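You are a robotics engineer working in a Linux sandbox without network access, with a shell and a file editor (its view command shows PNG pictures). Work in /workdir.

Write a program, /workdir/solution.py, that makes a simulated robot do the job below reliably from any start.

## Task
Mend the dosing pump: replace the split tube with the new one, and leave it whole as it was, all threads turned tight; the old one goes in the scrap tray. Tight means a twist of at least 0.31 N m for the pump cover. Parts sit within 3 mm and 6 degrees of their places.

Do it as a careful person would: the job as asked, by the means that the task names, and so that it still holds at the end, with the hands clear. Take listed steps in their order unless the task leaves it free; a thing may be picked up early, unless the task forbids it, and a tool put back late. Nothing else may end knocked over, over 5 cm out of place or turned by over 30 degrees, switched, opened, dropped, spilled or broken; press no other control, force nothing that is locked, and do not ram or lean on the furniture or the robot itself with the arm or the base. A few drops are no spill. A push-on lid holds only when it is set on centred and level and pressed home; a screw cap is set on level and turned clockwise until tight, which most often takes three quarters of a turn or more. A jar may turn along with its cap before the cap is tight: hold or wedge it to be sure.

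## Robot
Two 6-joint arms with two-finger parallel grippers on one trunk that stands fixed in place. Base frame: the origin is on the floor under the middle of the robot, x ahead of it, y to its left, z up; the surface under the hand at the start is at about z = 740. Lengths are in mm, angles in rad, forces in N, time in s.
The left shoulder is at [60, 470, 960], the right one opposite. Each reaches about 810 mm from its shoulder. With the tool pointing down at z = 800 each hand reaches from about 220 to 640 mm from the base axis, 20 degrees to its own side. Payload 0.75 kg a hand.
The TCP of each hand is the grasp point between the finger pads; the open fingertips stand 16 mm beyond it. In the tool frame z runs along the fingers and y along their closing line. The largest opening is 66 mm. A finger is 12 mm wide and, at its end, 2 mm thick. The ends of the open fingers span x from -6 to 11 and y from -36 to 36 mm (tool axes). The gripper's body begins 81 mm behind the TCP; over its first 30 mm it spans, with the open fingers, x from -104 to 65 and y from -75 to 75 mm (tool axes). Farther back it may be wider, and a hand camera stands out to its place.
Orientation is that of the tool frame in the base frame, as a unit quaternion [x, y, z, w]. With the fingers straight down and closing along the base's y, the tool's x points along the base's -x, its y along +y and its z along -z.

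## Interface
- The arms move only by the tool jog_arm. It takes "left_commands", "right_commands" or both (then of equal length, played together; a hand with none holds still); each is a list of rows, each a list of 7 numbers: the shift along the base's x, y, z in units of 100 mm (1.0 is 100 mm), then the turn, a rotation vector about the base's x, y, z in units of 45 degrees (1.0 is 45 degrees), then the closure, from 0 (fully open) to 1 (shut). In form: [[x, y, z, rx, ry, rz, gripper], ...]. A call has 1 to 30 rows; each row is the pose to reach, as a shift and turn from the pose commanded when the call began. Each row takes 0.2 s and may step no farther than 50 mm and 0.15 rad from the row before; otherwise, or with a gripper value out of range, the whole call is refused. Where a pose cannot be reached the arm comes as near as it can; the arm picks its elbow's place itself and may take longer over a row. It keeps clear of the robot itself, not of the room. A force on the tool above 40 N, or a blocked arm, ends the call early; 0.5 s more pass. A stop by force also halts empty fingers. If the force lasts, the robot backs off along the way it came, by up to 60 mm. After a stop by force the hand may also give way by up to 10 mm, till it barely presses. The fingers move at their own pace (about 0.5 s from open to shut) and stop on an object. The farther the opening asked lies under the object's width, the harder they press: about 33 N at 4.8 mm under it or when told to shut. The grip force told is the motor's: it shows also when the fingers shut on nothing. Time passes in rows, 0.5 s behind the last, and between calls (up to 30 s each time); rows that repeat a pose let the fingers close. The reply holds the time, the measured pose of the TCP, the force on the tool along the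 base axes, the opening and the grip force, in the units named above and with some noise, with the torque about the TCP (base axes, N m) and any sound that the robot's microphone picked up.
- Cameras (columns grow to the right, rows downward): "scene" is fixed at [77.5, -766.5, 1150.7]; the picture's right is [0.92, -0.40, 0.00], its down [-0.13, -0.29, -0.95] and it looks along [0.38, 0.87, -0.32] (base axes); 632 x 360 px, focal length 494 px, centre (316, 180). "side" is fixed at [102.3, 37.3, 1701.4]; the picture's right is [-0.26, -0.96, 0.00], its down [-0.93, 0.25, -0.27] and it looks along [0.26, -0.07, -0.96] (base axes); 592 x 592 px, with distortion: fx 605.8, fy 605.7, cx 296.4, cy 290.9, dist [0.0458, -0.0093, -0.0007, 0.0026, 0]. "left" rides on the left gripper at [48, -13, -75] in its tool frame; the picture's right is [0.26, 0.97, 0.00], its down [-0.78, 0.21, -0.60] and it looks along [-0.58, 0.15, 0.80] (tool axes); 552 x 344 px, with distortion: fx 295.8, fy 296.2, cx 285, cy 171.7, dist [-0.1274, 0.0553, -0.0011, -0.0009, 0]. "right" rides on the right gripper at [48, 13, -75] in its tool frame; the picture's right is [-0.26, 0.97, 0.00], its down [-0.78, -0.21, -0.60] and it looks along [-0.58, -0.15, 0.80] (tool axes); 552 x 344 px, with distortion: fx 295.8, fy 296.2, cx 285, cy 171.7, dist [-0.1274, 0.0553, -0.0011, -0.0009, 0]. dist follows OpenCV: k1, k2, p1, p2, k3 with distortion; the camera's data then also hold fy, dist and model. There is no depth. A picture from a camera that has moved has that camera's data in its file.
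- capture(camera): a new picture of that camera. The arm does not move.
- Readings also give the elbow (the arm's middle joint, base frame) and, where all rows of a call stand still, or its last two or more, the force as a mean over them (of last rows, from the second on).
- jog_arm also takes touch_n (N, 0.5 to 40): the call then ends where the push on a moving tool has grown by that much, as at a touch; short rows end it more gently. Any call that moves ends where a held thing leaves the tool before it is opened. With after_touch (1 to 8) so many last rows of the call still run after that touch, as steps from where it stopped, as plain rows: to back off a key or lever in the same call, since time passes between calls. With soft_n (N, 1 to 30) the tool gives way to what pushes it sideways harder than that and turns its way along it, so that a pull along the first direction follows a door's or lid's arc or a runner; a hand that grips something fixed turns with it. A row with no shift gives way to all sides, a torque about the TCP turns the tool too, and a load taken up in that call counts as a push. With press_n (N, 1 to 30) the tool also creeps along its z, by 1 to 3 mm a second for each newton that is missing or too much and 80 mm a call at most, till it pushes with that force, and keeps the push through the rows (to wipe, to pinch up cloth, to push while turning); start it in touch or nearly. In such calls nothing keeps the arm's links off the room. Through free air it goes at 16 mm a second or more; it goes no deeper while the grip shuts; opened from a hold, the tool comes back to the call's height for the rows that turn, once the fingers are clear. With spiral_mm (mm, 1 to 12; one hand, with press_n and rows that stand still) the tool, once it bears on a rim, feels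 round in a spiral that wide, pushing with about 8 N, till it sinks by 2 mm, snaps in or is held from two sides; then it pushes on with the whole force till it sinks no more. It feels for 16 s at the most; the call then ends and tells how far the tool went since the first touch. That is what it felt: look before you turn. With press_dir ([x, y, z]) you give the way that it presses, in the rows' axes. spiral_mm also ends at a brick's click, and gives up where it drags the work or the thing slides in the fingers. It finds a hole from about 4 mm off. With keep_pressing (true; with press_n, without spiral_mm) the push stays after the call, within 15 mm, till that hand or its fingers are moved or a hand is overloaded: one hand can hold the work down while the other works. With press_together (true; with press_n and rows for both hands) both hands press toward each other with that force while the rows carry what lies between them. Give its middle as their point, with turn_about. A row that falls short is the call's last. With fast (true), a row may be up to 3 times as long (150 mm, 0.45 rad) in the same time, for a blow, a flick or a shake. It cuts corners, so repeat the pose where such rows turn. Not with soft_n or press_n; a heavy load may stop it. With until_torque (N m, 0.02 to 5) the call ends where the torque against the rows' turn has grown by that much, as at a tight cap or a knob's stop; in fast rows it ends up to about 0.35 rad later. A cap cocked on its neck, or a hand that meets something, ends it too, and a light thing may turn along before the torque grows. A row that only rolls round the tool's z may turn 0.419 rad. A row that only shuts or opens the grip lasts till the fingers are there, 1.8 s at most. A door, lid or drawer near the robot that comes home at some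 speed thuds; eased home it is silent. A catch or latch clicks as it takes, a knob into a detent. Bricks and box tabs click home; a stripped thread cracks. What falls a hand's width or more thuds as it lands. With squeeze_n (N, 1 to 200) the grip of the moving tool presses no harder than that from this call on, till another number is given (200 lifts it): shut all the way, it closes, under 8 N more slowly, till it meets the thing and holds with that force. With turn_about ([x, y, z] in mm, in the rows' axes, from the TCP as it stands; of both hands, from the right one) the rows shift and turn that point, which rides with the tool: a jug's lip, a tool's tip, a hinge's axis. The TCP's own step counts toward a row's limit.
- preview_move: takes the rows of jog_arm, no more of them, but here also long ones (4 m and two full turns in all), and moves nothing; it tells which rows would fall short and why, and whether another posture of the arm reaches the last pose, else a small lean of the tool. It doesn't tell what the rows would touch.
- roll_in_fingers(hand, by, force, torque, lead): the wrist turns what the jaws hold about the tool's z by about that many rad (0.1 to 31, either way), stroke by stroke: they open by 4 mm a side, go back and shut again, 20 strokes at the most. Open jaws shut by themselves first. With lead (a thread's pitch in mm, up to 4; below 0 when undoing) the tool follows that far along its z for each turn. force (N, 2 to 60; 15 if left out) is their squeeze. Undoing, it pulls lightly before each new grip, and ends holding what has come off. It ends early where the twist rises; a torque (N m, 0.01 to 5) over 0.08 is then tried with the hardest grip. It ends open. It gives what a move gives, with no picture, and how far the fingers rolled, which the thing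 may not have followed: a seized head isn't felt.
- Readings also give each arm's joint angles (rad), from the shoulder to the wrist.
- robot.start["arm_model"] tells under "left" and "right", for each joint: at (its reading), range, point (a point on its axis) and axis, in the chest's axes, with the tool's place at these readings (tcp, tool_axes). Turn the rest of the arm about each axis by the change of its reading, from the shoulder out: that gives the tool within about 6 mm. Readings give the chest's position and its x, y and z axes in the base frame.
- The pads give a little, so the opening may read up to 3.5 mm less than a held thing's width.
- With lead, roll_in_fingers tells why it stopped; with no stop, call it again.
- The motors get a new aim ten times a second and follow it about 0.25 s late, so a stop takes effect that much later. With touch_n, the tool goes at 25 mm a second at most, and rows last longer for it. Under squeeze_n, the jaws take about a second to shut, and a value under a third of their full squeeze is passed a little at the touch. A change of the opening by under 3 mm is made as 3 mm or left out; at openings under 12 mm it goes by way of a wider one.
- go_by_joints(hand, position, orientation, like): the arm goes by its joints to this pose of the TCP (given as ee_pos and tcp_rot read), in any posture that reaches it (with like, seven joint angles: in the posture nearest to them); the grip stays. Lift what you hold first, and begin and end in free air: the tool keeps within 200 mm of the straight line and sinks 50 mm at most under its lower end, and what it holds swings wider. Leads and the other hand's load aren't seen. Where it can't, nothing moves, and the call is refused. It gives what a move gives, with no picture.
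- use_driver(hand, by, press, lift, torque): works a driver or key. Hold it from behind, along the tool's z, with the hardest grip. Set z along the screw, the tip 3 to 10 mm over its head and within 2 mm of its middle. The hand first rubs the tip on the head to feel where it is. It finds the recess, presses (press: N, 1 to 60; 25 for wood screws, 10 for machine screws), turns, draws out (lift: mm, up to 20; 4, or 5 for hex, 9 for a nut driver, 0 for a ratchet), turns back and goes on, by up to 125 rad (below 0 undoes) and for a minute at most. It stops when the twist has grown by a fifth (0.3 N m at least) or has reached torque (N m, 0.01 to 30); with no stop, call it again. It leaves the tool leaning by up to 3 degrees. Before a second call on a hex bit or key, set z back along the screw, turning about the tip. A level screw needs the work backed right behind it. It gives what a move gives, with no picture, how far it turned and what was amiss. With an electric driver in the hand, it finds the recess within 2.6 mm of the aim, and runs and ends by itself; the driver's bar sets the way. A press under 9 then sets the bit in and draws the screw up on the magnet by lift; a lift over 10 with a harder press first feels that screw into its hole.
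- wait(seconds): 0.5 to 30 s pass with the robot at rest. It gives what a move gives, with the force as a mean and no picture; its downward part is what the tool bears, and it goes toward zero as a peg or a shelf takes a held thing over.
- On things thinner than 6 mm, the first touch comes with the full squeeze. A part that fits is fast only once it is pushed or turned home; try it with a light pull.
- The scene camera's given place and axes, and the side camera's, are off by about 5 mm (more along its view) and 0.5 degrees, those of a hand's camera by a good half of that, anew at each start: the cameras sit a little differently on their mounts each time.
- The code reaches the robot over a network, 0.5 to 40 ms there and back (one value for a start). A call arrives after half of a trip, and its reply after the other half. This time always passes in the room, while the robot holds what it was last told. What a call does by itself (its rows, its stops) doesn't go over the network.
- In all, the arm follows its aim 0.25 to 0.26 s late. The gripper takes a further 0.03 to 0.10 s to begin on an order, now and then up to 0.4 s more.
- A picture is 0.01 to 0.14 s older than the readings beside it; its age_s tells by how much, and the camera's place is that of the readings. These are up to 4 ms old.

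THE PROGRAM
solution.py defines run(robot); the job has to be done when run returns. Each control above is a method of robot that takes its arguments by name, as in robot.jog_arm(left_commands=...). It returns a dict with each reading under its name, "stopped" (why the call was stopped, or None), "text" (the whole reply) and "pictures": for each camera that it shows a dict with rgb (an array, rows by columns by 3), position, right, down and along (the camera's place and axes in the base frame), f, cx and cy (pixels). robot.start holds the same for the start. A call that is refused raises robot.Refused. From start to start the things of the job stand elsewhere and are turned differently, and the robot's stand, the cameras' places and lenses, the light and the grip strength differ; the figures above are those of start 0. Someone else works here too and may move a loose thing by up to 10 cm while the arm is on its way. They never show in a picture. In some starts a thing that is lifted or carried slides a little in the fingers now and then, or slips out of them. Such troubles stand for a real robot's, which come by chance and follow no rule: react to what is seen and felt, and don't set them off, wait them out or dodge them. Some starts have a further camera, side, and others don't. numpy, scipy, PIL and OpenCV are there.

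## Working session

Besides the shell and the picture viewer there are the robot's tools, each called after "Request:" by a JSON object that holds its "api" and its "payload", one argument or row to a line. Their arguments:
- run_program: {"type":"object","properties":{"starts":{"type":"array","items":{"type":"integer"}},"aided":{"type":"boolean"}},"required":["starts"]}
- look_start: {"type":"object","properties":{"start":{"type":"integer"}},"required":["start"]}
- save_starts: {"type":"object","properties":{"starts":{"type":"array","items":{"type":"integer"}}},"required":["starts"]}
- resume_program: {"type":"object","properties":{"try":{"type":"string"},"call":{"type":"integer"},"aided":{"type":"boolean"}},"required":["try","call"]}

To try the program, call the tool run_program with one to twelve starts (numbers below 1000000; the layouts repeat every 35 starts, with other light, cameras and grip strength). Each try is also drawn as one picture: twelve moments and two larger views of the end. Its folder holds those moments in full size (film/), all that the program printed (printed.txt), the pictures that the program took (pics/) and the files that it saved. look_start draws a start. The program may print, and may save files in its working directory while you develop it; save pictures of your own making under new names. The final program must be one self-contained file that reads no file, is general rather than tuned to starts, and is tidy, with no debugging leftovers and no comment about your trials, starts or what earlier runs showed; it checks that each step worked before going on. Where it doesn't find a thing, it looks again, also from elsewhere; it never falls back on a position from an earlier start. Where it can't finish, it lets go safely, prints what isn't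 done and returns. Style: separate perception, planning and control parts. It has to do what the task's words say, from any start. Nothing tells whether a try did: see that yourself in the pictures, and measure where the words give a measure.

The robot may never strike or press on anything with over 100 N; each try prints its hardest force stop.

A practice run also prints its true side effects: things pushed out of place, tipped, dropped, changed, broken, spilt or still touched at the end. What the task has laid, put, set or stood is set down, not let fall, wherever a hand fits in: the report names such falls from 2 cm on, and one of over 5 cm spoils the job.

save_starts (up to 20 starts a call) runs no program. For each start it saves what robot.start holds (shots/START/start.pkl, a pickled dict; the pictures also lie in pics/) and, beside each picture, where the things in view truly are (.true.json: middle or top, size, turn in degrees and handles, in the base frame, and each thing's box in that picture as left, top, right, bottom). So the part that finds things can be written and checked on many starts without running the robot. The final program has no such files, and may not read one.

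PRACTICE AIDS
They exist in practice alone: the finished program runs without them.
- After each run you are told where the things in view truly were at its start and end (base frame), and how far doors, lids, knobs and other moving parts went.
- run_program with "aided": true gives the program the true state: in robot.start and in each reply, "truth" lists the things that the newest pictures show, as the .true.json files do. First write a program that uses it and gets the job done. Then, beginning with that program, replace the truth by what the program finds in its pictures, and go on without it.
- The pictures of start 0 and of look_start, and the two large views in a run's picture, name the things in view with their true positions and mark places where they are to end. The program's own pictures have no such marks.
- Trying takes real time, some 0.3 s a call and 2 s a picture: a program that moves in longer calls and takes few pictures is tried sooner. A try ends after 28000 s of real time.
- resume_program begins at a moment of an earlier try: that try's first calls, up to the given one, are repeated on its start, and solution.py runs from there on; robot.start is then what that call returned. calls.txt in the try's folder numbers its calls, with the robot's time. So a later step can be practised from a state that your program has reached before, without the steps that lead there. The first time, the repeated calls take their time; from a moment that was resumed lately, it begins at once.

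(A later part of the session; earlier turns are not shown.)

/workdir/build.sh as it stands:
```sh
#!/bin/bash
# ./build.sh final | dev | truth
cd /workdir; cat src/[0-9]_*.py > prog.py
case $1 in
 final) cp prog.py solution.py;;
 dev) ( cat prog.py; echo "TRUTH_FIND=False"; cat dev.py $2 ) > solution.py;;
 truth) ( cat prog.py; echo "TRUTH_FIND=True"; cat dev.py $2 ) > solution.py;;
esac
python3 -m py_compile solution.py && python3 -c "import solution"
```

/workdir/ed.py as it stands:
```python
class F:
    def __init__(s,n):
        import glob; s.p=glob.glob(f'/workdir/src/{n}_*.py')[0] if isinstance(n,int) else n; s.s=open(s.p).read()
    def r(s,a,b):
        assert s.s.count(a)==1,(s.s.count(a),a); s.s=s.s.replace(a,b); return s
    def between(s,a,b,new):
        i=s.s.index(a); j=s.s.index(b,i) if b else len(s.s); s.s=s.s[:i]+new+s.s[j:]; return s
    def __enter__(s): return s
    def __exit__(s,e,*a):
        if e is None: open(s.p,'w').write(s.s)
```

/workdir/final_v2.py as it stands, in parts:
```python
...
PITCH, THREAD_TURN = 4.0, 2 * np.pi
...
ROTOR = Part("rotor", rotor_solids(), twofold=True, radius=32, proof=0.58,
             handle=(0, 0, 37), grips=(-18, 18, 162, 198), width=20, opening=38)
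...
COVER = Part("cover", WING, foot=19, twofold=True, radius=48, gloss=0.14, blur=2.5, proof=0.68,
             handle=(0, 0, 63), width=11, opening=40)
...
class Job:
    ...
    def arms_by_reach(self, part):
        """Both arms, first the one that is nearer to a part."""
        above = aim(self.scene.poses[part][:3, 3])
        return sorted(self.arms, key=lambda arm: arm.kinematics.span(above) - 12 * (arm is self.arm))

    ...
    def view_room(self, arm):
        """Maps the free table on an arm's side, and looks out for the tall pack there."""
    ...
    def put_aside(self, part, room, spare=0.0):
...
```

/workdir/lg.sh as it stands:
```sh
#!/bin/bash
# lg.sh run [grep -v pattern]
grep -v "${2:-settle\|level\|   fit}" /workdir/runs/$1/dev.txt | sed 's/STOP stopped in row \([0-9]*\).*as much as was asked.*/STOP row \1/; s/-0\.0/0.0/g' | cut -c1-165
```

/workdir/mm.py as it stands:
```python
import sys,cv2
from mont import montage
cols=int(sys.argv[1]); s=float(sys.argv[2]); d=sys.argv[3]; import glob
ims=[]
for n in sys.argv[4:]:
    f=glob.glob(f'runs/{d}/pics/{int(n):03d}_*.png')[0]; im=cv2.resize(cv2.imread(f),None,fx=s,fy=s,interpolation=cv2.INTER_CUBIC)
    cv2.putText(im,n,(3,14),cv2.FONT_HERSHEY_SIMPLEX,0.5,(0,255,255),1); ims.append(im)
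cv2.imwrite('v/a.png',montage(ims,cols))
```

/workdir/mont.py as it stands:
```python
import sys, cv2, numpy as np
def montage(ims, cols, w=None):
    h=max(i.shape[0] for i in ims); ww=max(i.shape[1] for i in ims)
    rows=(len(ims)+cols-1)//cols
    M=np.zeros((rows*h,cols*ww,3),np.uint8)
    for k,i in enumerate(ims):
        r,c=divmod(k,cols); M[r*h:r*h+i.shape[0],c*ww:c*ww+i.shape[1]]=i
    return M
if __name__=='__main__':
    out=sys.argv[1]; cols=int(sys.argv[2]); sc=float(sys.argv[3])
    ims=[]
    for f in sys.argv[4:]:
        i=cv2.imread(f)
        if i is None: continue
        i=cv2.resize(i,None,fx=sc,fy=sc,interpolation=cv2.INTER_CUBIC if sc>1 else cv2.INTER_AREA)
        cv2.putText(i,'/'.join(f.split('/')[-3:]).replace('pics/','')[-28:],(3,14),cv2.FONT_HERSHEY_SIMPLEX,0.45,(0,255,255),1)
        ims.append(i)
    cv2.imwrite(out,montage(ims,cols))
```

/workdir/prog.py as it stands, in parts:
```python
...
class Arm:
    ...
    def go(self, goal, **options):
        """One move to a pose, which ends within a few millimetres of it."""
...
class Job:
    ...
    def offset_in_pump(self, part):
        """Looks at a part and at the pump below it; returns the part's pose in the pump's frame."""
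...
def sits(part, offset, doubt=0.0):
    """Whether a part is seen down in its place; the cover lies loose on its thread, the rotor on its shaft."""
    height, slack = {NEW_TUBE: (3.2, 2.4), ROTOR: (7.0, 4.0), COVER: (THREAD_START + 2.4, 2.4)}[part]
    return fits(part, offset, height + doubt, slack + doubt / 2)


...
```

```bash
cd /workdir && cp final_v2.py solution.py && grep -o "'name': 'pump cover'.\{0,200\}" runs/057_start168/dev.txt | head -n 1; ls runs/055_start175/pics | grep png | head -n 40 | tr '\n' ' '; echo; python3 mm.py 5 0.48 055_start175 $(ls runs/055_start175/pics | grep png | grep -v '^000' | sed -n 6,30p | cut -c1-3 | sed 's/^0*//')
```

```text
'name': 'pump cover', 'centre': [488.0, 46.0, 850.0], 'size': [95.0, 93.0, 47.0], 'yaw': -26.0, 'tilt': 0, 'foot_top_z': [826.0, 873.0]}
000_left.png 000_right.png 000_scene.png 000_side.png 004_right.png 006_right.png 010_left.png 014_right.png 017_right.png 021_left.png 023_left.png 026_left.png 028_left.png 032_left.png 051_right.png 057_right.png 066_right.png 079_right.png 081_right.png 084_right.png 087_right.png 094_right.png 100_right.png 111_right.png 113_right.png 117_right.png 122_right.png 135_right.png 143_right.png 154_right.png 157_right.png 160_right.png 170_right.png 181_right.png 188_left.png 193_left.png 197_left.png 203_left.png 205_left.png 207_left.png 
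```

View /workdir/v/a.png

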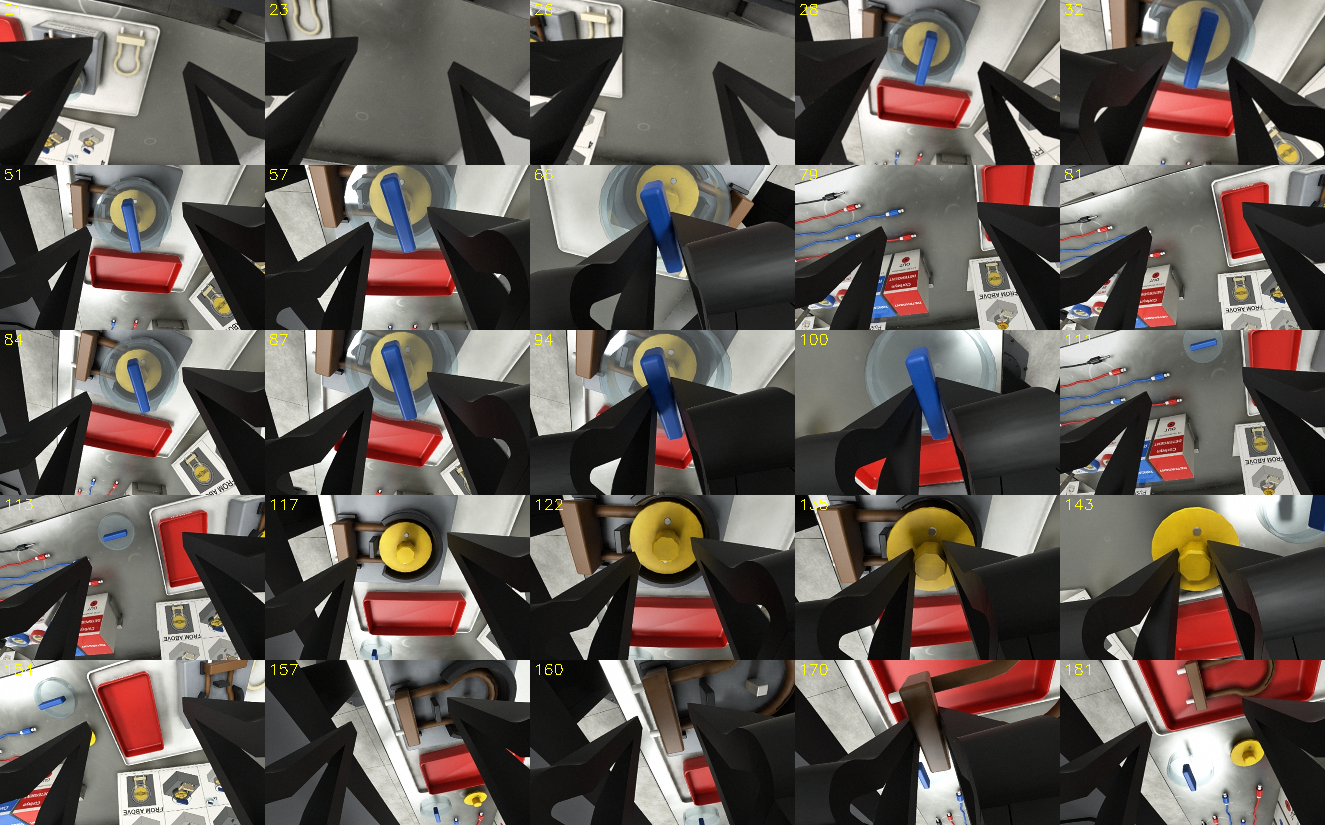

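```bash
cd /workdir && PYTHONPATH=. python3 - <<'E'
from ed import F
with F(5) as f:
    f.r("""        room = self.view_room(self.arms_by_reach(COVER)[0])
""","""        rooms = {arm: self.view_room(arm) for arm in reversed(self.arms_by_reach(COVER))}
""")
    f.r("self.put_aside(COVER, room, spare=ROTOR.radius)","self.put_aside(COVER, rooms[self.arm], spare=ROTOR.radius)")
    f.r("self.wound > 1.6 * THREAD_TURN","self.wound > 2.1 * THREAD_TURN")
E
./build.sh dev && diff <(cat src/[0-9]_*.py) final_v2.py
```

```text
1581c1581
<         rooms = {arm: self.view_room(arm) for arm in reversed(self.arms_by_reach(COVER))}
---
>         room = self.view_room(self.arms_by_reach(COVER)[0])
1584c1584
<         self.put_aside(COVER, rooms[self.arm], spare=ROTOR.radius)
---
>         self.put_aside(COVER, room, spare=ROTOR.radius)
1640c1640
<             if tight or self.wound > 2.1 * THREAD_TURN:
---
>             if tight or self.wound > 1.6 * THREAD_TURN:
```

Request:
{"api": "run_program", "payload": {
  "starts": [160,166,175,168],
  "aided": true
}}

```text
start 160: the program ran to its end; ended at 465 s after 319 calls; force stops 0; side effects: none; picture: runs/058_start160/film.png
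truly, at the start (base frame, mm): dosing pump middle [369.0, -96.0, 789.0], turned -95.0 degrees; new tube middle [343.0, 39.0, 760.0], turned -92.0 degrees; pump rotor middle [384.0, -97.0, 825.0], turned -95.0 degrees; pump cover middle [384.0, -97.0, 849.0], turned -95.0 degrees; split tube middle [357.0, -95.0, 822.0], turned -95.0 degrees; scrap tray top [387.0, -271.0, 749.0], turned -92.0 degrees; scrap tray middle [387.0, -271.0, 760.0], turned -92.0 degrees; service tray middle [403.0, -124.0, 748.0], turned -92.0 degrees; blue coupling middle [361.0, -491.0, 748.0], turned 0.0 degrees; red coupling middle [447.0, -481.0, 748.0], turned 0.0 degrees; detergent pack middle [564.0, -505.0, 822.0], turned -90.0 degrees; pump leaflet middle [705.0, -90.0, 873.0], turned -98.0 degrees; rinse aid pack middle [564.0, -606.0, 822.0], turned -90.0 degrees; red coupling middle [318.0, -601.0, 748.0], turned 0.0 degrees
truly, at the end (base frame, mm): dosing pump middle [373.0, -101.0, 789.0], turned -100.0 degrees; new tube middle [362.0, -99.0, 822.0], turned -100.0 degrees; pump rotor middle [387.0, -104.0, 825.0], turned -100.0 degrees; pump cover middle [387.0, -103.0, 850.0], turned -100.0 degrees; split tube middle [386.0, -274.0, 764.0], turned -92.0 degrees; scrap tray top [388.0, -271.0, 749.0], turned -92.0 degrees; scrap tray middle [388.0, -271.0, 760.0], turned -92.0 degrees; blue coupling middle [361.0, -491.0, 748.0], turned 0.0 degrees; red coupling middle [447.0, -481.0, 748.0], turned 0.0 degrees; service tray middle [404.0, -124.0, 748.0], turned -92.0 degrees; detergent pack middle [564.0, -505.0, 822.0], turned -90.0 degrees; red coupling middle [318.0, -601.0, 748.0], turned 0.0 degrees; black plug middle [275.0, -633.0, 748.0], turned 180.0 degrees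; rinse aid pack middle [564.0, -606.0, 822.0], turned -90.0 degrees; blue coupling middle [404.0, -651.0, 748.0], turned 0.0 degrees
END 319 calls 465.4 s; cpu 23 new tubeT(0 1 0|t0 y0) rotorT(1 -1 0|t0 y1)

start 166: the program ran to its end; ended at 530 s after 372 calls; force stops 0; side effects: none; picture: runs/058_start166/film.png
truly, at the start (base frame, mm): dosing pump middle [369.0, 68.0, 789.0], turned -79.0 degrees; new tube middle [353.0, 235.0, 760.0], turned -87.0 degrees; pump rotor middle [384.0, 71.0, 825.0], turned -79.0 degrees; pump cover middle [384.0, 71.0, 849.0], turned -79.0 degrees; split tube middle [357.0, 66.0, 822.0], turned -79.0 degrees; scrap tray top [400.0, -92.0, 749.0], turned -87.0 degrees; scrap tray middle [400.0, -92.0, 760.0], turned -87.0 degrees; service tray middle [402.0, 56.0, 748.0], turned -87.0 degrees; blue coupling middle [361.0, -341.0, 748.0], turned 0.0 degrees; red coupling middle [447.0, -331.0, 748.0], turned 0.0 degrees; pump leaflet middle [691.0, 158.0, 873.0], turned -85.0 degrees; detergent pack middle [564.0, -355.0, 822.0], turned -90.0 degrees
truly, at the end (base frame, mm): dosing pump middle [371.0, 66.0, 789.0], turned -79.0 degrees; new tube middle [361.0, 65.0, 822.0], turned -79.0 degrees; pump rotor middle [386.0, 69.0, 825.0], turned -78.0 degrees; pump cover middle [386.0, 69.0, 850.0], turned -77.0 degrees; split tube middle [403.0, -96.0, 764.0], turned -86.0 degrees; scrap tray top [402.0, -94.0, 749.0], turned -87.0 degrees; blue coupling middle [361.0, -341.0, 748.0], turned 0.0 degrees; red coupling middle [318.0, -451.0, 748.0], turned 0.0 degrees; black plug middle [275.0, -483.0, 748.0], turned 180.0 degrees; red coupling middle [447.0, -331.0, 748.0], turned 0.0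 degrees; blue coupling middle [404.0, -501.0, 748.0], turned 0.0 degrees; detergent pack middle [564.0, -355.0, 822.0], turned -90.0 degrees; rinse aid pack middle [564.0, -456.0, 822.0], turned -90.0 degrees; blue hose middle [362.0, -575.0, 744.0]; red hose middle [447.0, -565.0, 744.0]; scrap tray middle [402.0, -94.0, 760.0], turned -87.0 degrees
END 372 calls 530.2 s; cpu 29 new tubeT(-1 1 0|t0 y-1) rotorT(-1 1 0|t0 y0)

start 175: the program ran to its end; ended at 629 s after 487 calls; force stops 0; side effects: none; picture: runs/058_start175/film.png
truly, at the start (base frame, mm): dosing pump middle [355.0, -15.0, 789.0], turned -91.0 degrees; new tube middle [329.0, 113.0, 760.0], turned -88.0 degrees; pump rotor middle [370.0, -15.0, 825.0], turned -91.0 degrees; pump cover middle [370.0, -15.0, 849.0], turned -91.0 degrees; split tube middle [342.0, -14.0, 822.0], turned -91.0 degrees; scrap tray top [397.0, -193.0, 749.0], turned -88.0 degrees; service tray middle [402.0, -45.0, 748.0], turned -88.0 degrees; scrap tray middle [397.0, -193.0, 760.0], turned -88.0 degrees
truly, at the end (base frame, mm): dosing pump middle [353.0, -24.0, 789.0], turned -93.0 degrees; new tube middle [343.0, -24.0, 822.0], turned -92.0 degrees; pump rotor middle [368.0, -25.0, 825.0], turned -91.0 degrees; pump cover middle [368.0, -25.0, 850.0], turned -107.0 degrees; split tube middle [399.0, -196.0, 764.0], turned -89.0 degrees; scrap tray top [398.0, -194.0, 749.0], turned -88.0 degrees; blue coupling middle [361.0, -491.0, 748.0], turned 0.0 degrees; scrap tray middle [398.0, -194.0, 760.0], turned -88.0 degrees; red coupling middle [447.0, -481.0, 748.0], turned 0.0 degrees; detergent pack middle [565.0, -504.0, 822.0], turned -90.0 degrees; red coupling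 middle [318.0, -601.0, 748.0], turned 0.0 degrees; black plug middle [275.0, -633.0, 748.0], turned -180.0 degrees; rinse aid pack middle [565.0, -605.0, 822.0], turned -90.0 degrees; service tray middle [402.0, -46.0, 748.0], turned -88.0 degrees; blue coupling middle [404.0, -651.0, 748.0], turned 0.0 degrees
Setback: the cover does not go into its place.
Setback: the cover does not go into its place.
END 487 calls 629.4 s; cpu 37 new tubeT(0 2 0|t0 y1) rotorT(0 0 0|t0 y2)

start 168: the program ran to its end; ended at 517 s after 345 calls; force stops 0; side effects: none; picture: runs/058_start168/film.png
truly, at the start (base frame, mm): dosing pump middle [472.0, 53.0, 789.0], turned -107.0 degrees; new tube middle [445.0, 208.0, 760.0], turned -93.0 degrees; pump rotor middle [486.0, 49.0, 825.0], turned -107.0 degrees; pump cover middle [486.0, 49.0, 849.0], turned -107.0 degrees; split tube middle [460.0, 57.0, 822.0], turned -107.0 degrees; scrap tray top [487.0, -102.0, 749.0], turned -93.0 degrees; scrap tray middle [487.0, -102.0, 760.0], turned -93.0 degrees; blue coupling middle [461.0, -341.0, 748.0], turned 0.0 degrees; service tray middle [504.0, 45.0, 748.0], turned -93.0 degrees; red coupling middle [547.0, -331.0, 748.0], turned 0.0 degrees; red coupling middle [418.0, -451.0, 748.0], turned 0.0 degrees
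truly, at the end (base frame, mm): dosing pump middle [473.0, 51.0, 789.0], turned -107.0 degrees; new tube middle [463.0, 54.0, 822.0], turned -106.0 degrees; pump rotor middle [487.0, 47.0, 825.0], turned -106.0 degrees; pump cover middle [487.0, 47.0, 850.0], turned -100.0 degrees; split tube middle [490.0, -104.0, 764.0], turned -93.0 degrees; scrap tray top [488.0, -103.0, 749.0], turned -93.0 degrees; red coupling middle [418.0, -451.0, 748.0], turned 0.0 degrees; blue coupling middle [461.0, -341.0, 748.0], turned 0.0 degrees; black plug middle [375.0, -483.0, 748.0], turned -180.0 degrees; red coupling middle [547.0, -331.0, 748.0], turned 0.0 degrees; blue coupling middle [504.0, -501.0, 748.0], turned 0.0 degrees; blue hose middle [462.0, -575.0, 744.0]; scrap tray middle [488.0, -103.0, 760.0], turned -93.0 degrees; detergent pack middle [665.0, -354.0, 822.0], turned -90.0 degrees; rinse aid pack middle [665.0, -455.0, 822.0], turned -90.0 degrees; red hose middle [547.0, -565.0, 744.0]
Setback: the rotor is not where it was.
END 345 calls 517.5 s; cpu 23 new tubeT(-0 2 0|t0 y-0) rotorT(-0 -0 0|t0 y1)
```

```bash
cd /workdir && ./lg.sh 058_start175 | sed -n '/Done: fit the rotor/,$p' | cut -c1-130 | head -n 75
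```

```text
Done: fit the rotor.
   plan cover right (0.0 0.0 63.0|0.0 0.0 0.0)  [258, 557]
   plan cover right (0.0 0.0 63.0|0.0 0.0 0.0)  [258, 559]
   anywhere249 cover T(325 -328 720.5|t0 y-90)
   anywhere252 cover 0.97/68 c0.90 (321.5 -329.6 723.2|0.0 0.0 -91.5) 0.94/68 c0.89 (321.5 -329.6 723.2|0.0 0.0 88.5) T(325 -328 7
   plan cover right (0.0 0.0 63.0|0.0 0.0 0.0)  [297, 559]
[262] close_on r (321.0 -327.6 784.1|0.3 -0.2 -91.2) s297 F 4 3 0 M 0.01 0.07 -0.11 tw-0.11 w 10.8
   carry [ 321 -328  784] [ 321 -328  844] [ 345 -172  844] [ 345 -172  906] [369 -16 906] [369 -16 919]
[268] rel cover (-4.9 0.4 49.1|0.2 0.5 -0.4) T(-3 -0 46|t1 y0) 0.89 0.90 0.69 F -2 1 -5
[271] rel cover (2.2 0.9 34.0|0.0 0.0 -0.1) T(3 0 30|t1 y0) 0.88 0.91 0.63 F 11 14 0
[276] rel cover (-0.6 0.3 8.7|0.1 0.0 -7.0) T(-0 -0 6|t0 y-7) 0.87 0.86 0.59 F 4 6 -3
[277] press r (368.2 -16.0 875.1|0.8 -0.7 -99.0) s556 F 5 6 13 M -0.35 0.17 0.03 tw0.03 w 10.8
[278] rel cover (-0.5 0.7 7.6|0.3 0.0 -7.0) T(-0 -0 4|t0 y-7) 0.85 0.87 0.62 F 5 6 13
[283] rel cover (-4.9 0.4 8.3|0.7 5.3 -7.2) T(1 0 6|t2 y-6) 0.86 0.98 0.63 F 1 0 -2
[288] rel cover (3.3 -2.0 13.3|-0.4 -1.0 -7.4) T(4 -1 12|t5 y-6) 0.99 0.99 0.58 F 0 -1 -2
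[293] rel cover (-0.3 0.9 11.2|-0.1 0.1 -7.3) T(1 1 10|t3 y-6) 0.99 0.99 0.61 F -8 -11 2
[294] press r (368.6 -15.2 875.2|-4.4 0.3 -98.1) s574 F 6 8 14 M -0.29 0.21 -0.21 tw-0.20 w 10.8
[295] rel cover (-3.0 0.1 5.8|0.2 3.0 -6.8) T(1 0 4|t0 y-6) 0.89 0.98 0.61 F 6 8 14
[300] rel cover (0.2 -0.3 7.5|-0.2 -0.4 -6.3) T(1 0 4|t0 y-6) 0.88 0.95 0.62 F 4 6 -5
[301] press r (368.1 -15.6 875.9|-6.9 0.3 -98.8) s580 F 8 12 4 M -0.18 0.07 0.07 tw0.06 w 10.8
[302] rel cover (0.3 0.1 8.0|0.3 0.1 -6.9) T(1 0 4|t1 y-7) 0.86 0.89 0.65 F 8 12 4
[307] rel cover (-2.7 0.0 7.2|0.3 2.7 -7.4) T(-0 -0 6|t0 y-6) 0.85 0.98 0.61 F 9 14 -1
[312] rel cover (-0.4 -0.6 9.3|0.0 -0.1 -6.1) T(-0 -0 6|t1 y-5) 0.91 0.94 0.61 F 9 15 -4
[314] press r (368.3 -15.0 875.5|-9.3 0.6 -98.4) s588 F 11 18 3 M -0.27 0.19 0.14 tw0.17 w 10.8
[315] rel cover (-0.7 0.1 7.2|0.0 0.1 -6.0) T(-0 -0 4|t0 y-6) 0.88 0.94 0.56 F 11 18 3
[320] rel cover (-0.3 -0.4 8.9|-0.2 0.1 -6.6) T(-0 -0 6|t1 y-6) 0.89 0.90 0.65 F -11 -16 -2
[321] press r (369.0 -15.2 875.5|-9.0 0.5 -99.5) s587 F 4 6 13 M -0.28 0.3 0.19 tw0.23 w 10.8
[322] rel cover (-0.4 0.7 7.3|0.1 0.1 -6.9) T(-0 1 4|t0 y-7) 0.87 0.88 0.63 F 4 6 13
Setback: the cover does not go into its place.
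[325] lower r (368.1 -15.8 875.7|-8.9 0.5 -99.5) s586 F -5 -8 2 M 0.5 -0.21 0.15 tw0.12 w 10.8
   anywhere331 pump 0.62/562 c0.30 (368.5 -16.5 806.3|-0.6 0.0 -92.1) T(370 -16.3 807|t0 y-91)
[339] close_on r (367.6 -15.7 873.9|-0.3 -0.1 -99.6) s560 F 11 13 0 M 0.03 0.14 0.09 tw0.09 w 10.8
[341] rel cover (1.1 -1.7 25.2|-0.1 0.0 -7.1) T(1 -2 22|t0 y-7) 0.87 0.85 0.66 F 0 1 -6
   carry [366 -17 892] [366 -17 902] [368 -16 902] [368 -16 914]
[345] rel cover (-0.9 0.0 49.7|-0.1 0.3 0.3) T(-1 -0 48|t0 y1) 0.99 0.99 0.71 F -2 -2 -5
[348] rel cover (0.1 0.1 35.5|-0.1 -0.3 0.0) T(-0 -0 32|t0 y0) 0.89 0.95 0.71 F 2 2 2
[353] rel cover (-3.9 0.0 8.6|0.8 4.7 -7.4) T(-0 -0 8|t2 y-7) 0.86 0.98 0.63 F 3 5 -5
[356] rel cover (0.3 0.5 11.3|0.2 0.1 -7.1) T(1 1 10|t3 y-6) 0.99 0.99 0.63 F -2 -5 3
[357] press r (368.6 -13.4 874.2|-4.6 0.5 -98.6) s576 F 3 4 11 M 0.07 0.11 0.06 tw0.05 w 10.8
[358] rel cover (-2.5 0.6 6.7|0.2 1.9 -7.0) T(-1 1 4|t1 y-6) 0.89 0.98 0.63 F 3 4 11
[363] rel cover (0.2 -0.3 13.5|-0.1 -0.3 -6.1) T(-0 -0 10|t0 y-6) 0.86 0.88 0.64 F -3 -4 -4
[368] rel cover (-1.0 0.3 11.1|0.1 0.0 -6.4) T(-1 -0 8|t0 y-7) 0.85 0.85 0.58 F 1 0 -3
[370] rel cover (-0.6 -0.3 9.0|0.1 0.2 -7.1) T(-0 -1 6|t1 y-7) 0.85 0.84 0.62 F 11 17 -2
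[371] press r (367.9 -14.9 873.7|-5.9 0.4 -99.2) s578 F -7 -9 7 M 0.22 -0.24 -0.16 tw-0.18 w 10.8
[372] rel cover (-3.1 0.8 6.2|0.5 3.3 -7.1) T(-0 -0 4|t0 y-7) 0.87 0.98 0.62 F -7 -9 7
[377] rel cover (-0.4 -0.7 7.4|-0.1 0.1 -6.4) T(-0 -0 6|t1 y-6) 0.98 0.93 0.59 F 13 20 -2
[378] press r (367.3 -15.1 873.8|-9.0 1.1 -99.1) s587 F 9 15 10 M -0.11 0.17 0.08 tw0.10 w 10.8
[379] rel cover (0.3 -0.3 7.3|-0.2 0.0 -6.4) T(-0 -0 4|t0 y-7) 0.85 0.92 0.62 F 9 15 10
[384] rel cover (1.7 -1.1 7.8|-0.1 -0.1 -7.2) T(2 -1 6|t0 y-7) 0.95 0.92 0.63 F 11 18 1
[389] rel cover (-0.6 0.1 6.3|-0.1 0.0 -6.5) T(-0 -0 4|t2 y-7) 0.97 0.92 0.59 F 10 15 -1
[392] press r (367.5 -14.4 874.0|-8.4 0.7 -99.5) s586 F 9 15 5 M 0.04 0.03 0.14 tw0.14 w 10.8
[393] rel cover (-0.5 0.3 7.7|0.0 -0.1 -6.8) T(-0 -0 4|t1 y-7) 0.87 0.93 0.59 F 9 15 5
[398] rel cover (-1.2 2.2 11.2|0.3 0.3 -6.8) T(-0 2 8|t0 y-7) 0.84 0.84 0.60 F 11 16 -2
[401] rel cover (0.2 0.7 9.0|0.1 0.2 -6.9) T(1 0 6|t1 y-7) 0.88 0.84 0.58 F 14 18 -1
[402] press r (367.3 -14.7 874.0|-7.7 0.3 -99.5) s582 F 6 9 10 M -0.3 0.22 0.09 tw0.12 w 10.8
[403] rel cover (0.0 0.4 7.6|0.2 -0.1 -6.9) T(-0 -0 4|t0 y-7) 0.86 0.86 0.59 F 6 9 10
Setback: the cover does not go into its place.
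[406] lower r (367.1 -14.8 874.0|-7.7 0.4 -99.5) s583 F -3 -8 4 M 0.48 -0.23 0.02 tw0.01 w 10.8
   anywhere412 pump 0.62/536 c0.31 (367.2 -14.0 807.3|0.4 0.0 -92.4) T(370 -17.3 807|t0 y-91)
[417] close_on r (366.9 -17.4 875.0|0.3 0.0 -99.9) s557 F -5 -9 2 M 0.1 0.0 -0.12 tw-0.12 w 10.8
[419] rel cover (-4.2 2.6 22.7|0.1 -0.6 -6.4) T(-4 2 20|t1 y-7) 0.86 0.90 0.23 0.52 F 0 1 -4
[420] rel cover (-4.2 2.6 22.8|0.0 -0.6 -6.4) T(-4 2 20|t1 y-6) 0.86 0.88 0.50 F 0 1 -4
   carry [368 -20 890] [368 -20 904] [365 -25 904] [365 -25 916]
[424] rel cover (-2.5 3.2 51.2|0.5 0.6 0.4) T(-1 2 48|t1 y0) 0.88 0.90 0.70 F 10 13 0
[426] rel cover (-0.7 -0.6 35.0|-0.2 2.4 -0.4) T(3 -1 34|t1 y0) 0.88 0.99 0.66 F 0 1 2
[428] rel cover (0.5 -0.5 10.2|-0.4 0.1 -7.2) T(2 0 8|t2 y-7) 0.98 0.98 0.56 F -7 -13 1
[429] press r (365.3 -23.8 875.0|-2.0 -0.3 -100.0) s557 F 3 4 11 M 0.05 0.28 0.03 tw0.02 w 10.8
[430] rel cover (-2.9 0.7 6.0|0.6 3.1 -7.1) T(0 0 4|t0 y-7) 0.80 0.96 0.57 F 3 4 11
[435] rel cover (-2.8 0.2 6.3|0.3 3.0 -6.7) T(-1 -0 4|t0 y-6) 0.87 0.98 0.57 F 14 19 -3
[438] rel cover (-0.8 -0.4 10.3|0.0 0.1 -6.1) T(0 0 8|t2 y-5) 0.98 0.94 0.58 F -5 -10 0
[439] press r (365.5 -23.5 875.2|-8.3 0.5 -100.1) s577 F 6 8 12 M -0.4 0.22 0.15 tw0.18 w 10.8
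[440] rel cover (-2.2 0.2 6.3|0.2 2.0 -6.4) T(0 0 4|t0 y-6) 0.85 0.94 0.59 F 6 8 12
[446] rel cover (0.9 -0.2 3.9|-0.3 0.2 -6.1) T(0 0 4|t0 y-6) 0.75 1.00 1.00 F -9 -16 -3
   anywhere449 pump 0.69/534 c0.37 (366.7 -27.4 807.1|0.4 -0.2 -93.7) T(368 -24.8 807|t0 y-93)
[450] roll r (359.6 -50.0 939.5|-1.1 0.8 74.6) s550 F 4 6 -1 M 0.1 0.0 0.11 tw0.11 w 66.0
```

```bash
cd /workdir && PYTHONPATH=. python3 - <<'E'
from ed import F
with F(5) as f:
    f.r('''        """Lines the held part up over its place and lowers it; starts again where it catches."""
''','''        """Lines the held part up over its place and lowers it; starts again where it catches.

        The held cover's height shows only roughly, so with each try more is left to the look after letting go.
        """
''')
    f.r('''        for _ in range(5):
            gate, *way''','''        for attempt in range(5):
            gate, *way''')
    f.r("if sits(part, self.offset_in_pump(part)):\n                return","if sits(part, self.offset_in_pump(part), doubt=attempt if part is COVER else 0):\n                return")
E
./build.sh dev; for f in runs/0[34][0-9]_*/dev.txt runs/05*/dev.txt; do grep -H -B2 -A1 "STOP.*\(force\|blocked\)" $f | grep -v "torque grew" | cut -c1-250 ; done | tail -n 40
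```

```text
runs/058_start166/dev.txt:[85] STOP stopped in row 6 (left hand): the force on the tool changed 
runs/058_start166/dev.txt-[85] lower l (311.1 365.1 783.8|-0.1 0.5 -89.7) s274 F 0 -1 2 M -0.3 0.21 -0.12 tw-0.12 w 10.8
--
runs/058_start166/dev.txt-   carry [387  73 891] [387  73 902] [362 204 902] [362 204 848] [312 465 848] [312 465 831]
runs/058_start166/dev.txt-   fit121 rotor 0.91/144 c0.74 (310.8 468.3 781.2|-0.4 0.3 -75.4) T(306 463 782|t1 y-75)
runs/058_start166/dev.txt:[124] STOP stopped in row 6 (left hand): the force on the tool changed 
runs/058_start166/dev.txt-[124] lower l (310.0 464.4 788.6|-0.6 0.3 -86.9) s252 F -1 -1 -1 M -0.01 -0.24 0.0 tw-0.00 w 20.0
--
runs/058_start166/dev.txt-   fit145 split tube 0.93/267 c0.58 (434.8 -93.8 855.8|-1.0 1.3 -88.7) T(432.1 -93.6 857|t1 y-87)
runs/058_start166/dev.txt-   fit145 scrap tray 0.90/106 c0.76 (403.9 -92.4 744.4|-0.3 1.4 91.7) T(401 -93 745|t0 y-87)
runs/058_start166/dev.txt:[149] STOP stopped in row 7 (right hand): the force on the tool changed
runs/058_start166/dev.txt-[149] lower r (361.3 -94.9 774.0|15.0 1.6 -87.7) s445 F 2 1 0 M 0.13 0.08 0.07 tw0.05 w 13.8
runs/058_start168/dev.txt-   carry [496  55 893] [496  55 906] [455 210 906] [455 210 849] [414 365 849] [414 365 832]
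runs/058_start168/dev.txt-   fit68 cover 0.95/98 c0.80 0.90/100 c0.81 (412.1 368.9 768.8|0.1 0.4 89.5) T(404 362 768.5|t1 y89)
runs/058_start168/dev.txt:[71] STOP stopped in row 6 (left hand): the force on the tool changed 
runs/058_start168/dev.txt-[71] lower l (412.6 368.1 782.1|3.2 0.3 -89.5) s371 F -1 0 2 M -0.12 -0.28 -0.06 tw-0.05 w 10.9
--
runs/058_start168/dev.txt-   carry [495  58 882] [495  58 901] [460 196 901] [460 196 851] [423 336 851] [423 336 850] [387 474 850] [387 474 826]
runs/058_start168/dev.txt-   fit106 rotor 0.88/136 c0.72 (384.2 474.2 786.6|-0.6 0.2 72.7) T(375 469 788|t1 y72)
runs/058_start168/dev.txt:[109] STOP stopped in row 6 (left hand): the force on the tool changed 
runs/058_start168/dev.txt-[109] lower l (382.5 476.0 776.2|20.7 0.4 -90.8) s330 F 2 0 -2 M 0.1 -0.04 0.05 tw0.06 w 20.0
--
runs/058_start168/dev.txt-   fit131 split tube 0.77/342 c0.47 (521.3 -110.8 851.6|1.9 1.8 -93.6) T(521 -107.9 852|t3 y-94)
runs/058_start168/dev.txt-   fit131 scrap tray 0.79/172 c0.70 (486.6 -105.8 744.9|-0.2 0.8 86.8) T(487 -102 745|t0 y-93)
runs/058_start168/dev.txt:[135] STOP stopped in row 6 (right hand): the force on the tool changed
runs/058_start168/dev.txt-[135] lower r (444.8 -102.5 777.0|32.8 -1.8 -93.4) s459 F -1 1 0 M -0.03 -0.08 0.02 tw0.06 w 13.8
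runs/058_start175/dev.txt-   carry [366 -18 895] [366 -18 905] [ 341 -154  905] [ 341 -154  839] [ 300 -371  839] [ 300 -371  834]
runs/058_start175/dev.txt-   fit65 cover 0.93/130 c0.92 0.94/123 c0.93 (295.9 -375.0 769.1|-0.3 0.6 -89.6) T(300 -373 770.5|t1 y-89)
runs/058_start175/dev.txt:[68] STOP stopped in row 6 (right hand): the force on the tool changed by as much as was asked; the commanded pose now lies on the row's line, as far along as the tool got
runs/058_start175/dev.txt-[68] lower r (295.7 -371.7 782.6|0.9 0.7 89.5) s257 F 4 2 -2 M 0.01 -0.2 0.06 tw0.06 w 10.8
--
runs/058_start175/dev.txt-   carry [361 -15 887] [361 -15 898] [ 379 -140  898] [ 379 -140  836] [ 408 -339  836] [ 408 -339  827]
runs/058_start175/dev.txt-   fit100 rotor 0.88/146 c0.81 (407.5 -340.0 787.6|0.7 -0.0 71.9) T(412 -337 789|t1 y73)
runs/058_start175/dev.txt:[103] STOP stopped in row 6 (right hand): the force on the tool changed
runs/058_start175/dev.txt-[103] lower r (405.6 -340.2 776.4|-5.3 0.4 90.3) s377 F -1 -1 0 M 0.06 -0.22 -0.01 tw-0.03 w 20.1
--
runs/058_start175/dev.txt-   fit126 split tube 0.93/243 c0.54 (427.5 -200.4 858.4|0.2 1.5 -89.7) T(431.1 -198.5 860|t2 y-89)
runs/058_start175/dev.txt-   fit126 scrap tray 0.93/137 c0.91 (394.7 -196.1 743.8|-0.2 0.5 90.8) T(398 -193 745|t0 y-88)
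runs/058_start175/dev.txt:[130] STOP stopped in row 6 (right hand): the force on the tool changed
runs/058_start175/dev.txt-[130] lower r (350.7 -196.4 774.5|-0.9 0.5 -89.2) s402 F -3 -2 2 M 0.08 -0.12 0.03 tw0.03 w 13.9
```

```bash
cd /workdir && grep -h "STOP" runs/0[2345]*/dev.txt | grep -v "torque grew\|tool changed" | cut -c1-120 | sed 's/^\[[0-9]*\] //; s/row [0-9]*/row/' | sort | uniq -c | sort -rn | head; for f in runs/0[345]*/dev.txt; do grep "STOP" $f | grep -q -v "torque grew\|tool changed" && { echo $f; grep -v "settle\|level" $f | grep -P -B3 -A1 "STOP(?!.*(torque grew|tool changed))" | cut -c1-170; }; done | tail -n 42
```

```text
     10 STOP stopped in row (left hand): the held thing left the tool; the commanded pose is now the measured one
      9 STOP stopped in row (right hand): the held thing left the tool; the commanded pose is now the measured one
      2 STOP stopped in row (left hand): the force on the tool passed its limit at 40 N (the readings are from after the
      2 STOP stopped in row (left hand): the force on the tool passed its limit at 40 N (the readings are from after th
      1 STOP stopped in row (right hand): the force on the tool passed its limit at 60 N (the readings are from after th
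      1 STOP stopped in row (right hand): the force on the tool passed its limit at 56 N (the readings are from after th
      1 STOP stopped in row (right hand): the force on the tool passed its limit at 54 N (the readings are from after th
      1 STOP stopped in row (right hand): the force on the tool passed its limit at 49 N (the readings are from after th
      1 STOP stopped in row (right hand): the force on the tool passed its limit at 42 N (the readings are from after th
      1 STOP stopped in row (right hand): the force on the tool passed its limit at 40 N (the readings are from after the
--
   fit279 cover 0.95/113 c0.86 (320.6 335.8 721.7|-0.0 0.0 -92.2) T(325 343 720.5|t0 y-92)
[284] close_on l (321.5 335.8 785.2|-4.9 -0.2 88.1) s286 F 1 0 0 M -0.01 0.17 -0.01 tw0.00 w 11.0
   carry [321 336 785] [321 336 825] [378 188 825] [378 188 906] [435  40 906] [435  40 918]
[285] STOP stopped in row 4 (left hand): the held thing left the tool; the commanded pose is now the measured one
Setback: the cover slipped out of the fingers.
--
[334] rel cover (1.2 -0.4 8.9|0.1 0.0 -7.4) T(3 0 10|t2 y-7) 0.99 0.99 0.61 F 13 -14 0
[335] press l (434.7 33.3 876.6|-6.2 0.1 84.2) s571 F 10 -12 7 M 0.28 0.09 -0.07 tw-0.06 w 11.0
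[336] rel cover (4.2 -0.6 5.4|0.0 0.1 -4.9) T(4 0 6|t3 y-5) 0.99 0.95 0.59 F 10 -12 7
[337] STOP stopped in row 3 (left hand): the force on the tool passed its limit at 40 N (the readings are from after the stop); the commanded pose is now the measured one
Setback: the left hand met something.
runs/048_start14/dev.txt
[242] rel rotor (0.7 0.7 5.5|0.3 -0.3 -0.1) T(1 0 4|t2 y-1) 0.84 0.62 F 6 -6 12
[242] press l (459.3 29.6 852.2|-3.3 -2.0 112.8) s588 F 6 -6 12 M 0.32 0.28 0.08 tw0.08 w 19.9
[247] press l (461.0 25.0 847.8|-4.4 -3.1 112.1) s586 F 2 -1 23 M 0.37 0.32 0.07 tw0.07 w 18.4
[248] STOP stopped in row 17 (left hand): the held thing left the tool; the commanded pose is now the measured one
Setback: the rotor slipped out of the fingers.
runs/048_start141/dev.txt
[78] close_on r (437.3 -5.8 872.1|7.6 -23.5 -161.6) s538 F 6 9 0 M 0.05 -0.08 -0.06 tw-0.06 w 10.8
   spot [ 414. -318.] room 72
   carry [437  -6 872] [437  -6 904] [ 427 -148  904] [ 427 -148  839] [ 414 -318  839] [ 414 -318  833]
[80] STOP stopped in row 4 (right hand): the force on the tool passed its limit at 40 N (the readings are from after the stop); the commanded pose is now the measured one
Setback: the right arm was stopped in row 4 (right hand): the force on the tool passed its limit at 40 N (the readings are from after the stop); the commanded pose is now
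--
[104] close_on r (437.8 -41.3 874.7|2.7 -9.5 -164.7) s554 F -7 -8 0 M 0.07 0.04 -0.1 tw-0.11 w 10.8
   spot [ 348. -345.] room 71
   carry [438 -41 875] [438 -41 905] [ 403 -159  905] [ 403 -159  842] [ 348 -344  842] [ 348 -344  833]
[108] STOP stopped in row 11 (right hand): the force on the tool passed its limit at 40 N (the readings are from after the stop); the commanded pose is now the measured o
Setback: the right arm was stopped in row 11 (right hand): the force on the tool passed its limit at 40 N (the readings are from after the stop); the commanded pose is no
runs/048_start70/dev.txt
   fit239 cover 0.89/118 c0.68 (311.6 -372.5 718.5|0.0 0.0 -90.1) T(315 -372 720.5|t0 y-89)
[242] close_on r (306.8 -374.0 782.4|-0.6 1.3 -89.9) s270 F 4 1 -1 M 0.09 -0.1 0.07 tw0.07 w 11.1
   carry [ 307 -374  782] [ 307 -374  826] [ 311 -348  826] [ 311 -348  843] [ 342 -169  843] [ 342 -169  908] [368 -16 908] [368 -16 919]
[245] STOP stopped in row 3 (right hand): the held thing left the tool; the commanded pose is now the measured one
Setback: the cover slipped out of the fingers.
runs/048_start71/dev.txt
[52] rel cover (-2.0 3.6 24.4|2.3 1.4 34.5) T(-0 2 24|t1 y34) 0.95 0.90 0.71 F 8 12 -2
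   spot [ 429. -321.] room 75
   carry [437  -9 894] [437  -9 907] [ 433 -150  907] [ 433 -150  840] [ 429 -320  840] [ 429 -320  834]
[54] STOP stopped in row 5 (right hand): the held thing left the tool; the commanded pose is now the measured one
Setback: the cover slipped out of the fingers.
```

```bash
cd /workdir && for r in 054_start160 055_start166 054_start161; do echo $r; awk '{d=$2-p; p=$2; if ($4 ~ /cap/) printf "C "; else printf "%.1f ", d} END{print ""}' runs/$r/calls.txt | tr ' ' '\n' | tail -n 112 | tr '\n' ' ' | fold -w 220; echo; done
```

```text
054_start160
1.4 C 1.2 1.1 1.1 1.7 1.5 4.0 1.5 3.1 1.1 C 1.4 C 1.3 1.1 1.1 C 1.4 1.1 C 5.0 0.9 0.9 1.7 C 1.4 C 1.8 1.3 1.5 1.3 C C 1.6 5.8 1.1 C 3.7 1.5 C 1.5 1.4 1.1 C 1.2 1.1 1.1 1.8 1.5 2.3 1.5 2.2 1.1 C 1.3 1.1 C 1.5 1.2 C 1.3 C 
1.2 0.9 1.5 1.4 1.5 1.3 C 2.0 C 2.6 1.5 1.5 1.1 C 1.2 1.1 1.8 0.9 0.9 5.7 3.9 1.0 0.9 1.5 1.3 1.5 1.3 5.9 1.1 C 2.7 1.6 1.3 1.1 1.1 C 1.2 1.1 1.7 1.0 9.7 4.1 1.1 1.1 1.5 1.4 1.3 4.3  
055_start166
2.0 C 1.6 C 1.4 1.1 1.2 C 1.3 1.2 C 5.0 0.9 1.0 0.9 4.8 0.9 1.0 C 1.7 1.4 1.5 1.6 C C 1.8 C 3.5 1.4 C 1.6 1.3 C 1.1 1.2 1.7 1.4 2.1 1.6 2.1 1.2 C 1.4 1.1 C 1.6 1.1 1.2 1.2 C 1.3 1.3 1.1 1.2 C 1.4 1.1 1.2 1.1 C 1.6 C 1.2 
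1.5 1.4 1.5 1.4 C 7.5 1.4 C 2.6 1.6 1.6 1.1 C 1.2 1.2 1.7 1.0 0.9 5.7 5.8 4.1 1.0 0.9 2.4 1.4 1.5 1.2 5.7 1.2 C 1.3 1.6 1.3 C 1.1 1.2 1.1 1.2 1.9 1.0 3.6 1.1 1.2 1.1 1.6 1.3 1.4 3.5  
054_start161
1.3 4.7 1.6 2.9 1.1 C 1.3 1.1 C 1.3 1.1 1.2 1.1 C 1.3 1.1 1.2 1.1 C 1.4 1.1 C 4.9 1.0 0.9 0.9 0.9 4.7 1.0 0.9 C 1.3 C 1.3 1.8 1.3 1.5 1.6 C C 1.6 C 3.5 1.4 C 1.6 1.3 C 1.2 1.1 1.1 1.1 1.8 1.3 2.2 1.6 2.1 1.1 C 1.4 C 1.5 
1.1 1.2 C 1.3 C 1.2 2.3 1.4 1.5 1.3 C 1.5 C 2.5 1.6 1.5 1.1 C 1.2 1.9 1.0 0.9 0.9 0.9 5.8 5.7 3.9 1.5 1.4 1.5 1.1 5.8 1.1 C 2.5 1.6 1.3 C 1.2 1.7 0.9 3.3 1.1 1.2 1.1 1.5 1.4 1.5 3.7  
```

```bash
cd /workdir && ./build.sh final && cp solution.py final_v3.py && diff final_v2.py final_v3.py; awk 'length>120' solution.py | wc -l
```

```text
1439c1439,1442
<         """Lines the held part up over its place and lowers it; starts again where it catches."""
---
>         """Lines the held part up over its place and lowers it; starts again where it catches.
> 
>         The held cover's height shows only roughly, so with each try more is left to the look after letting go.
>         """
1445c1448
<         for _ in range(5):
---
>         for attempt in range(5):
1459c1462
<             if sits(part, self.offset_in_pump(part)):
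---
>             if sits(part, self.offset_in_pump(part), doubt=attempt if part is COVER else 0):
1581c1584
<         room = self.view_room(self.arms_by_reach(COVER)[0])
---
>         rooms = {arm: self.view_room(arm) for arm in reversed(self.arms_by_reach(COVER))}
1584c1587
<         self.put_aside(COVER, room, spare=ROTOR.radius)
---
>         self.put_aside(COVER, rooms[self.arm], spare=ROTOR.radius)
1640c1643
<             if tight or self.wound > 1.6 * THREAD_TURN:
---
>             if tight or self.wound > 2.1 * THREAD_TURN:
0
```

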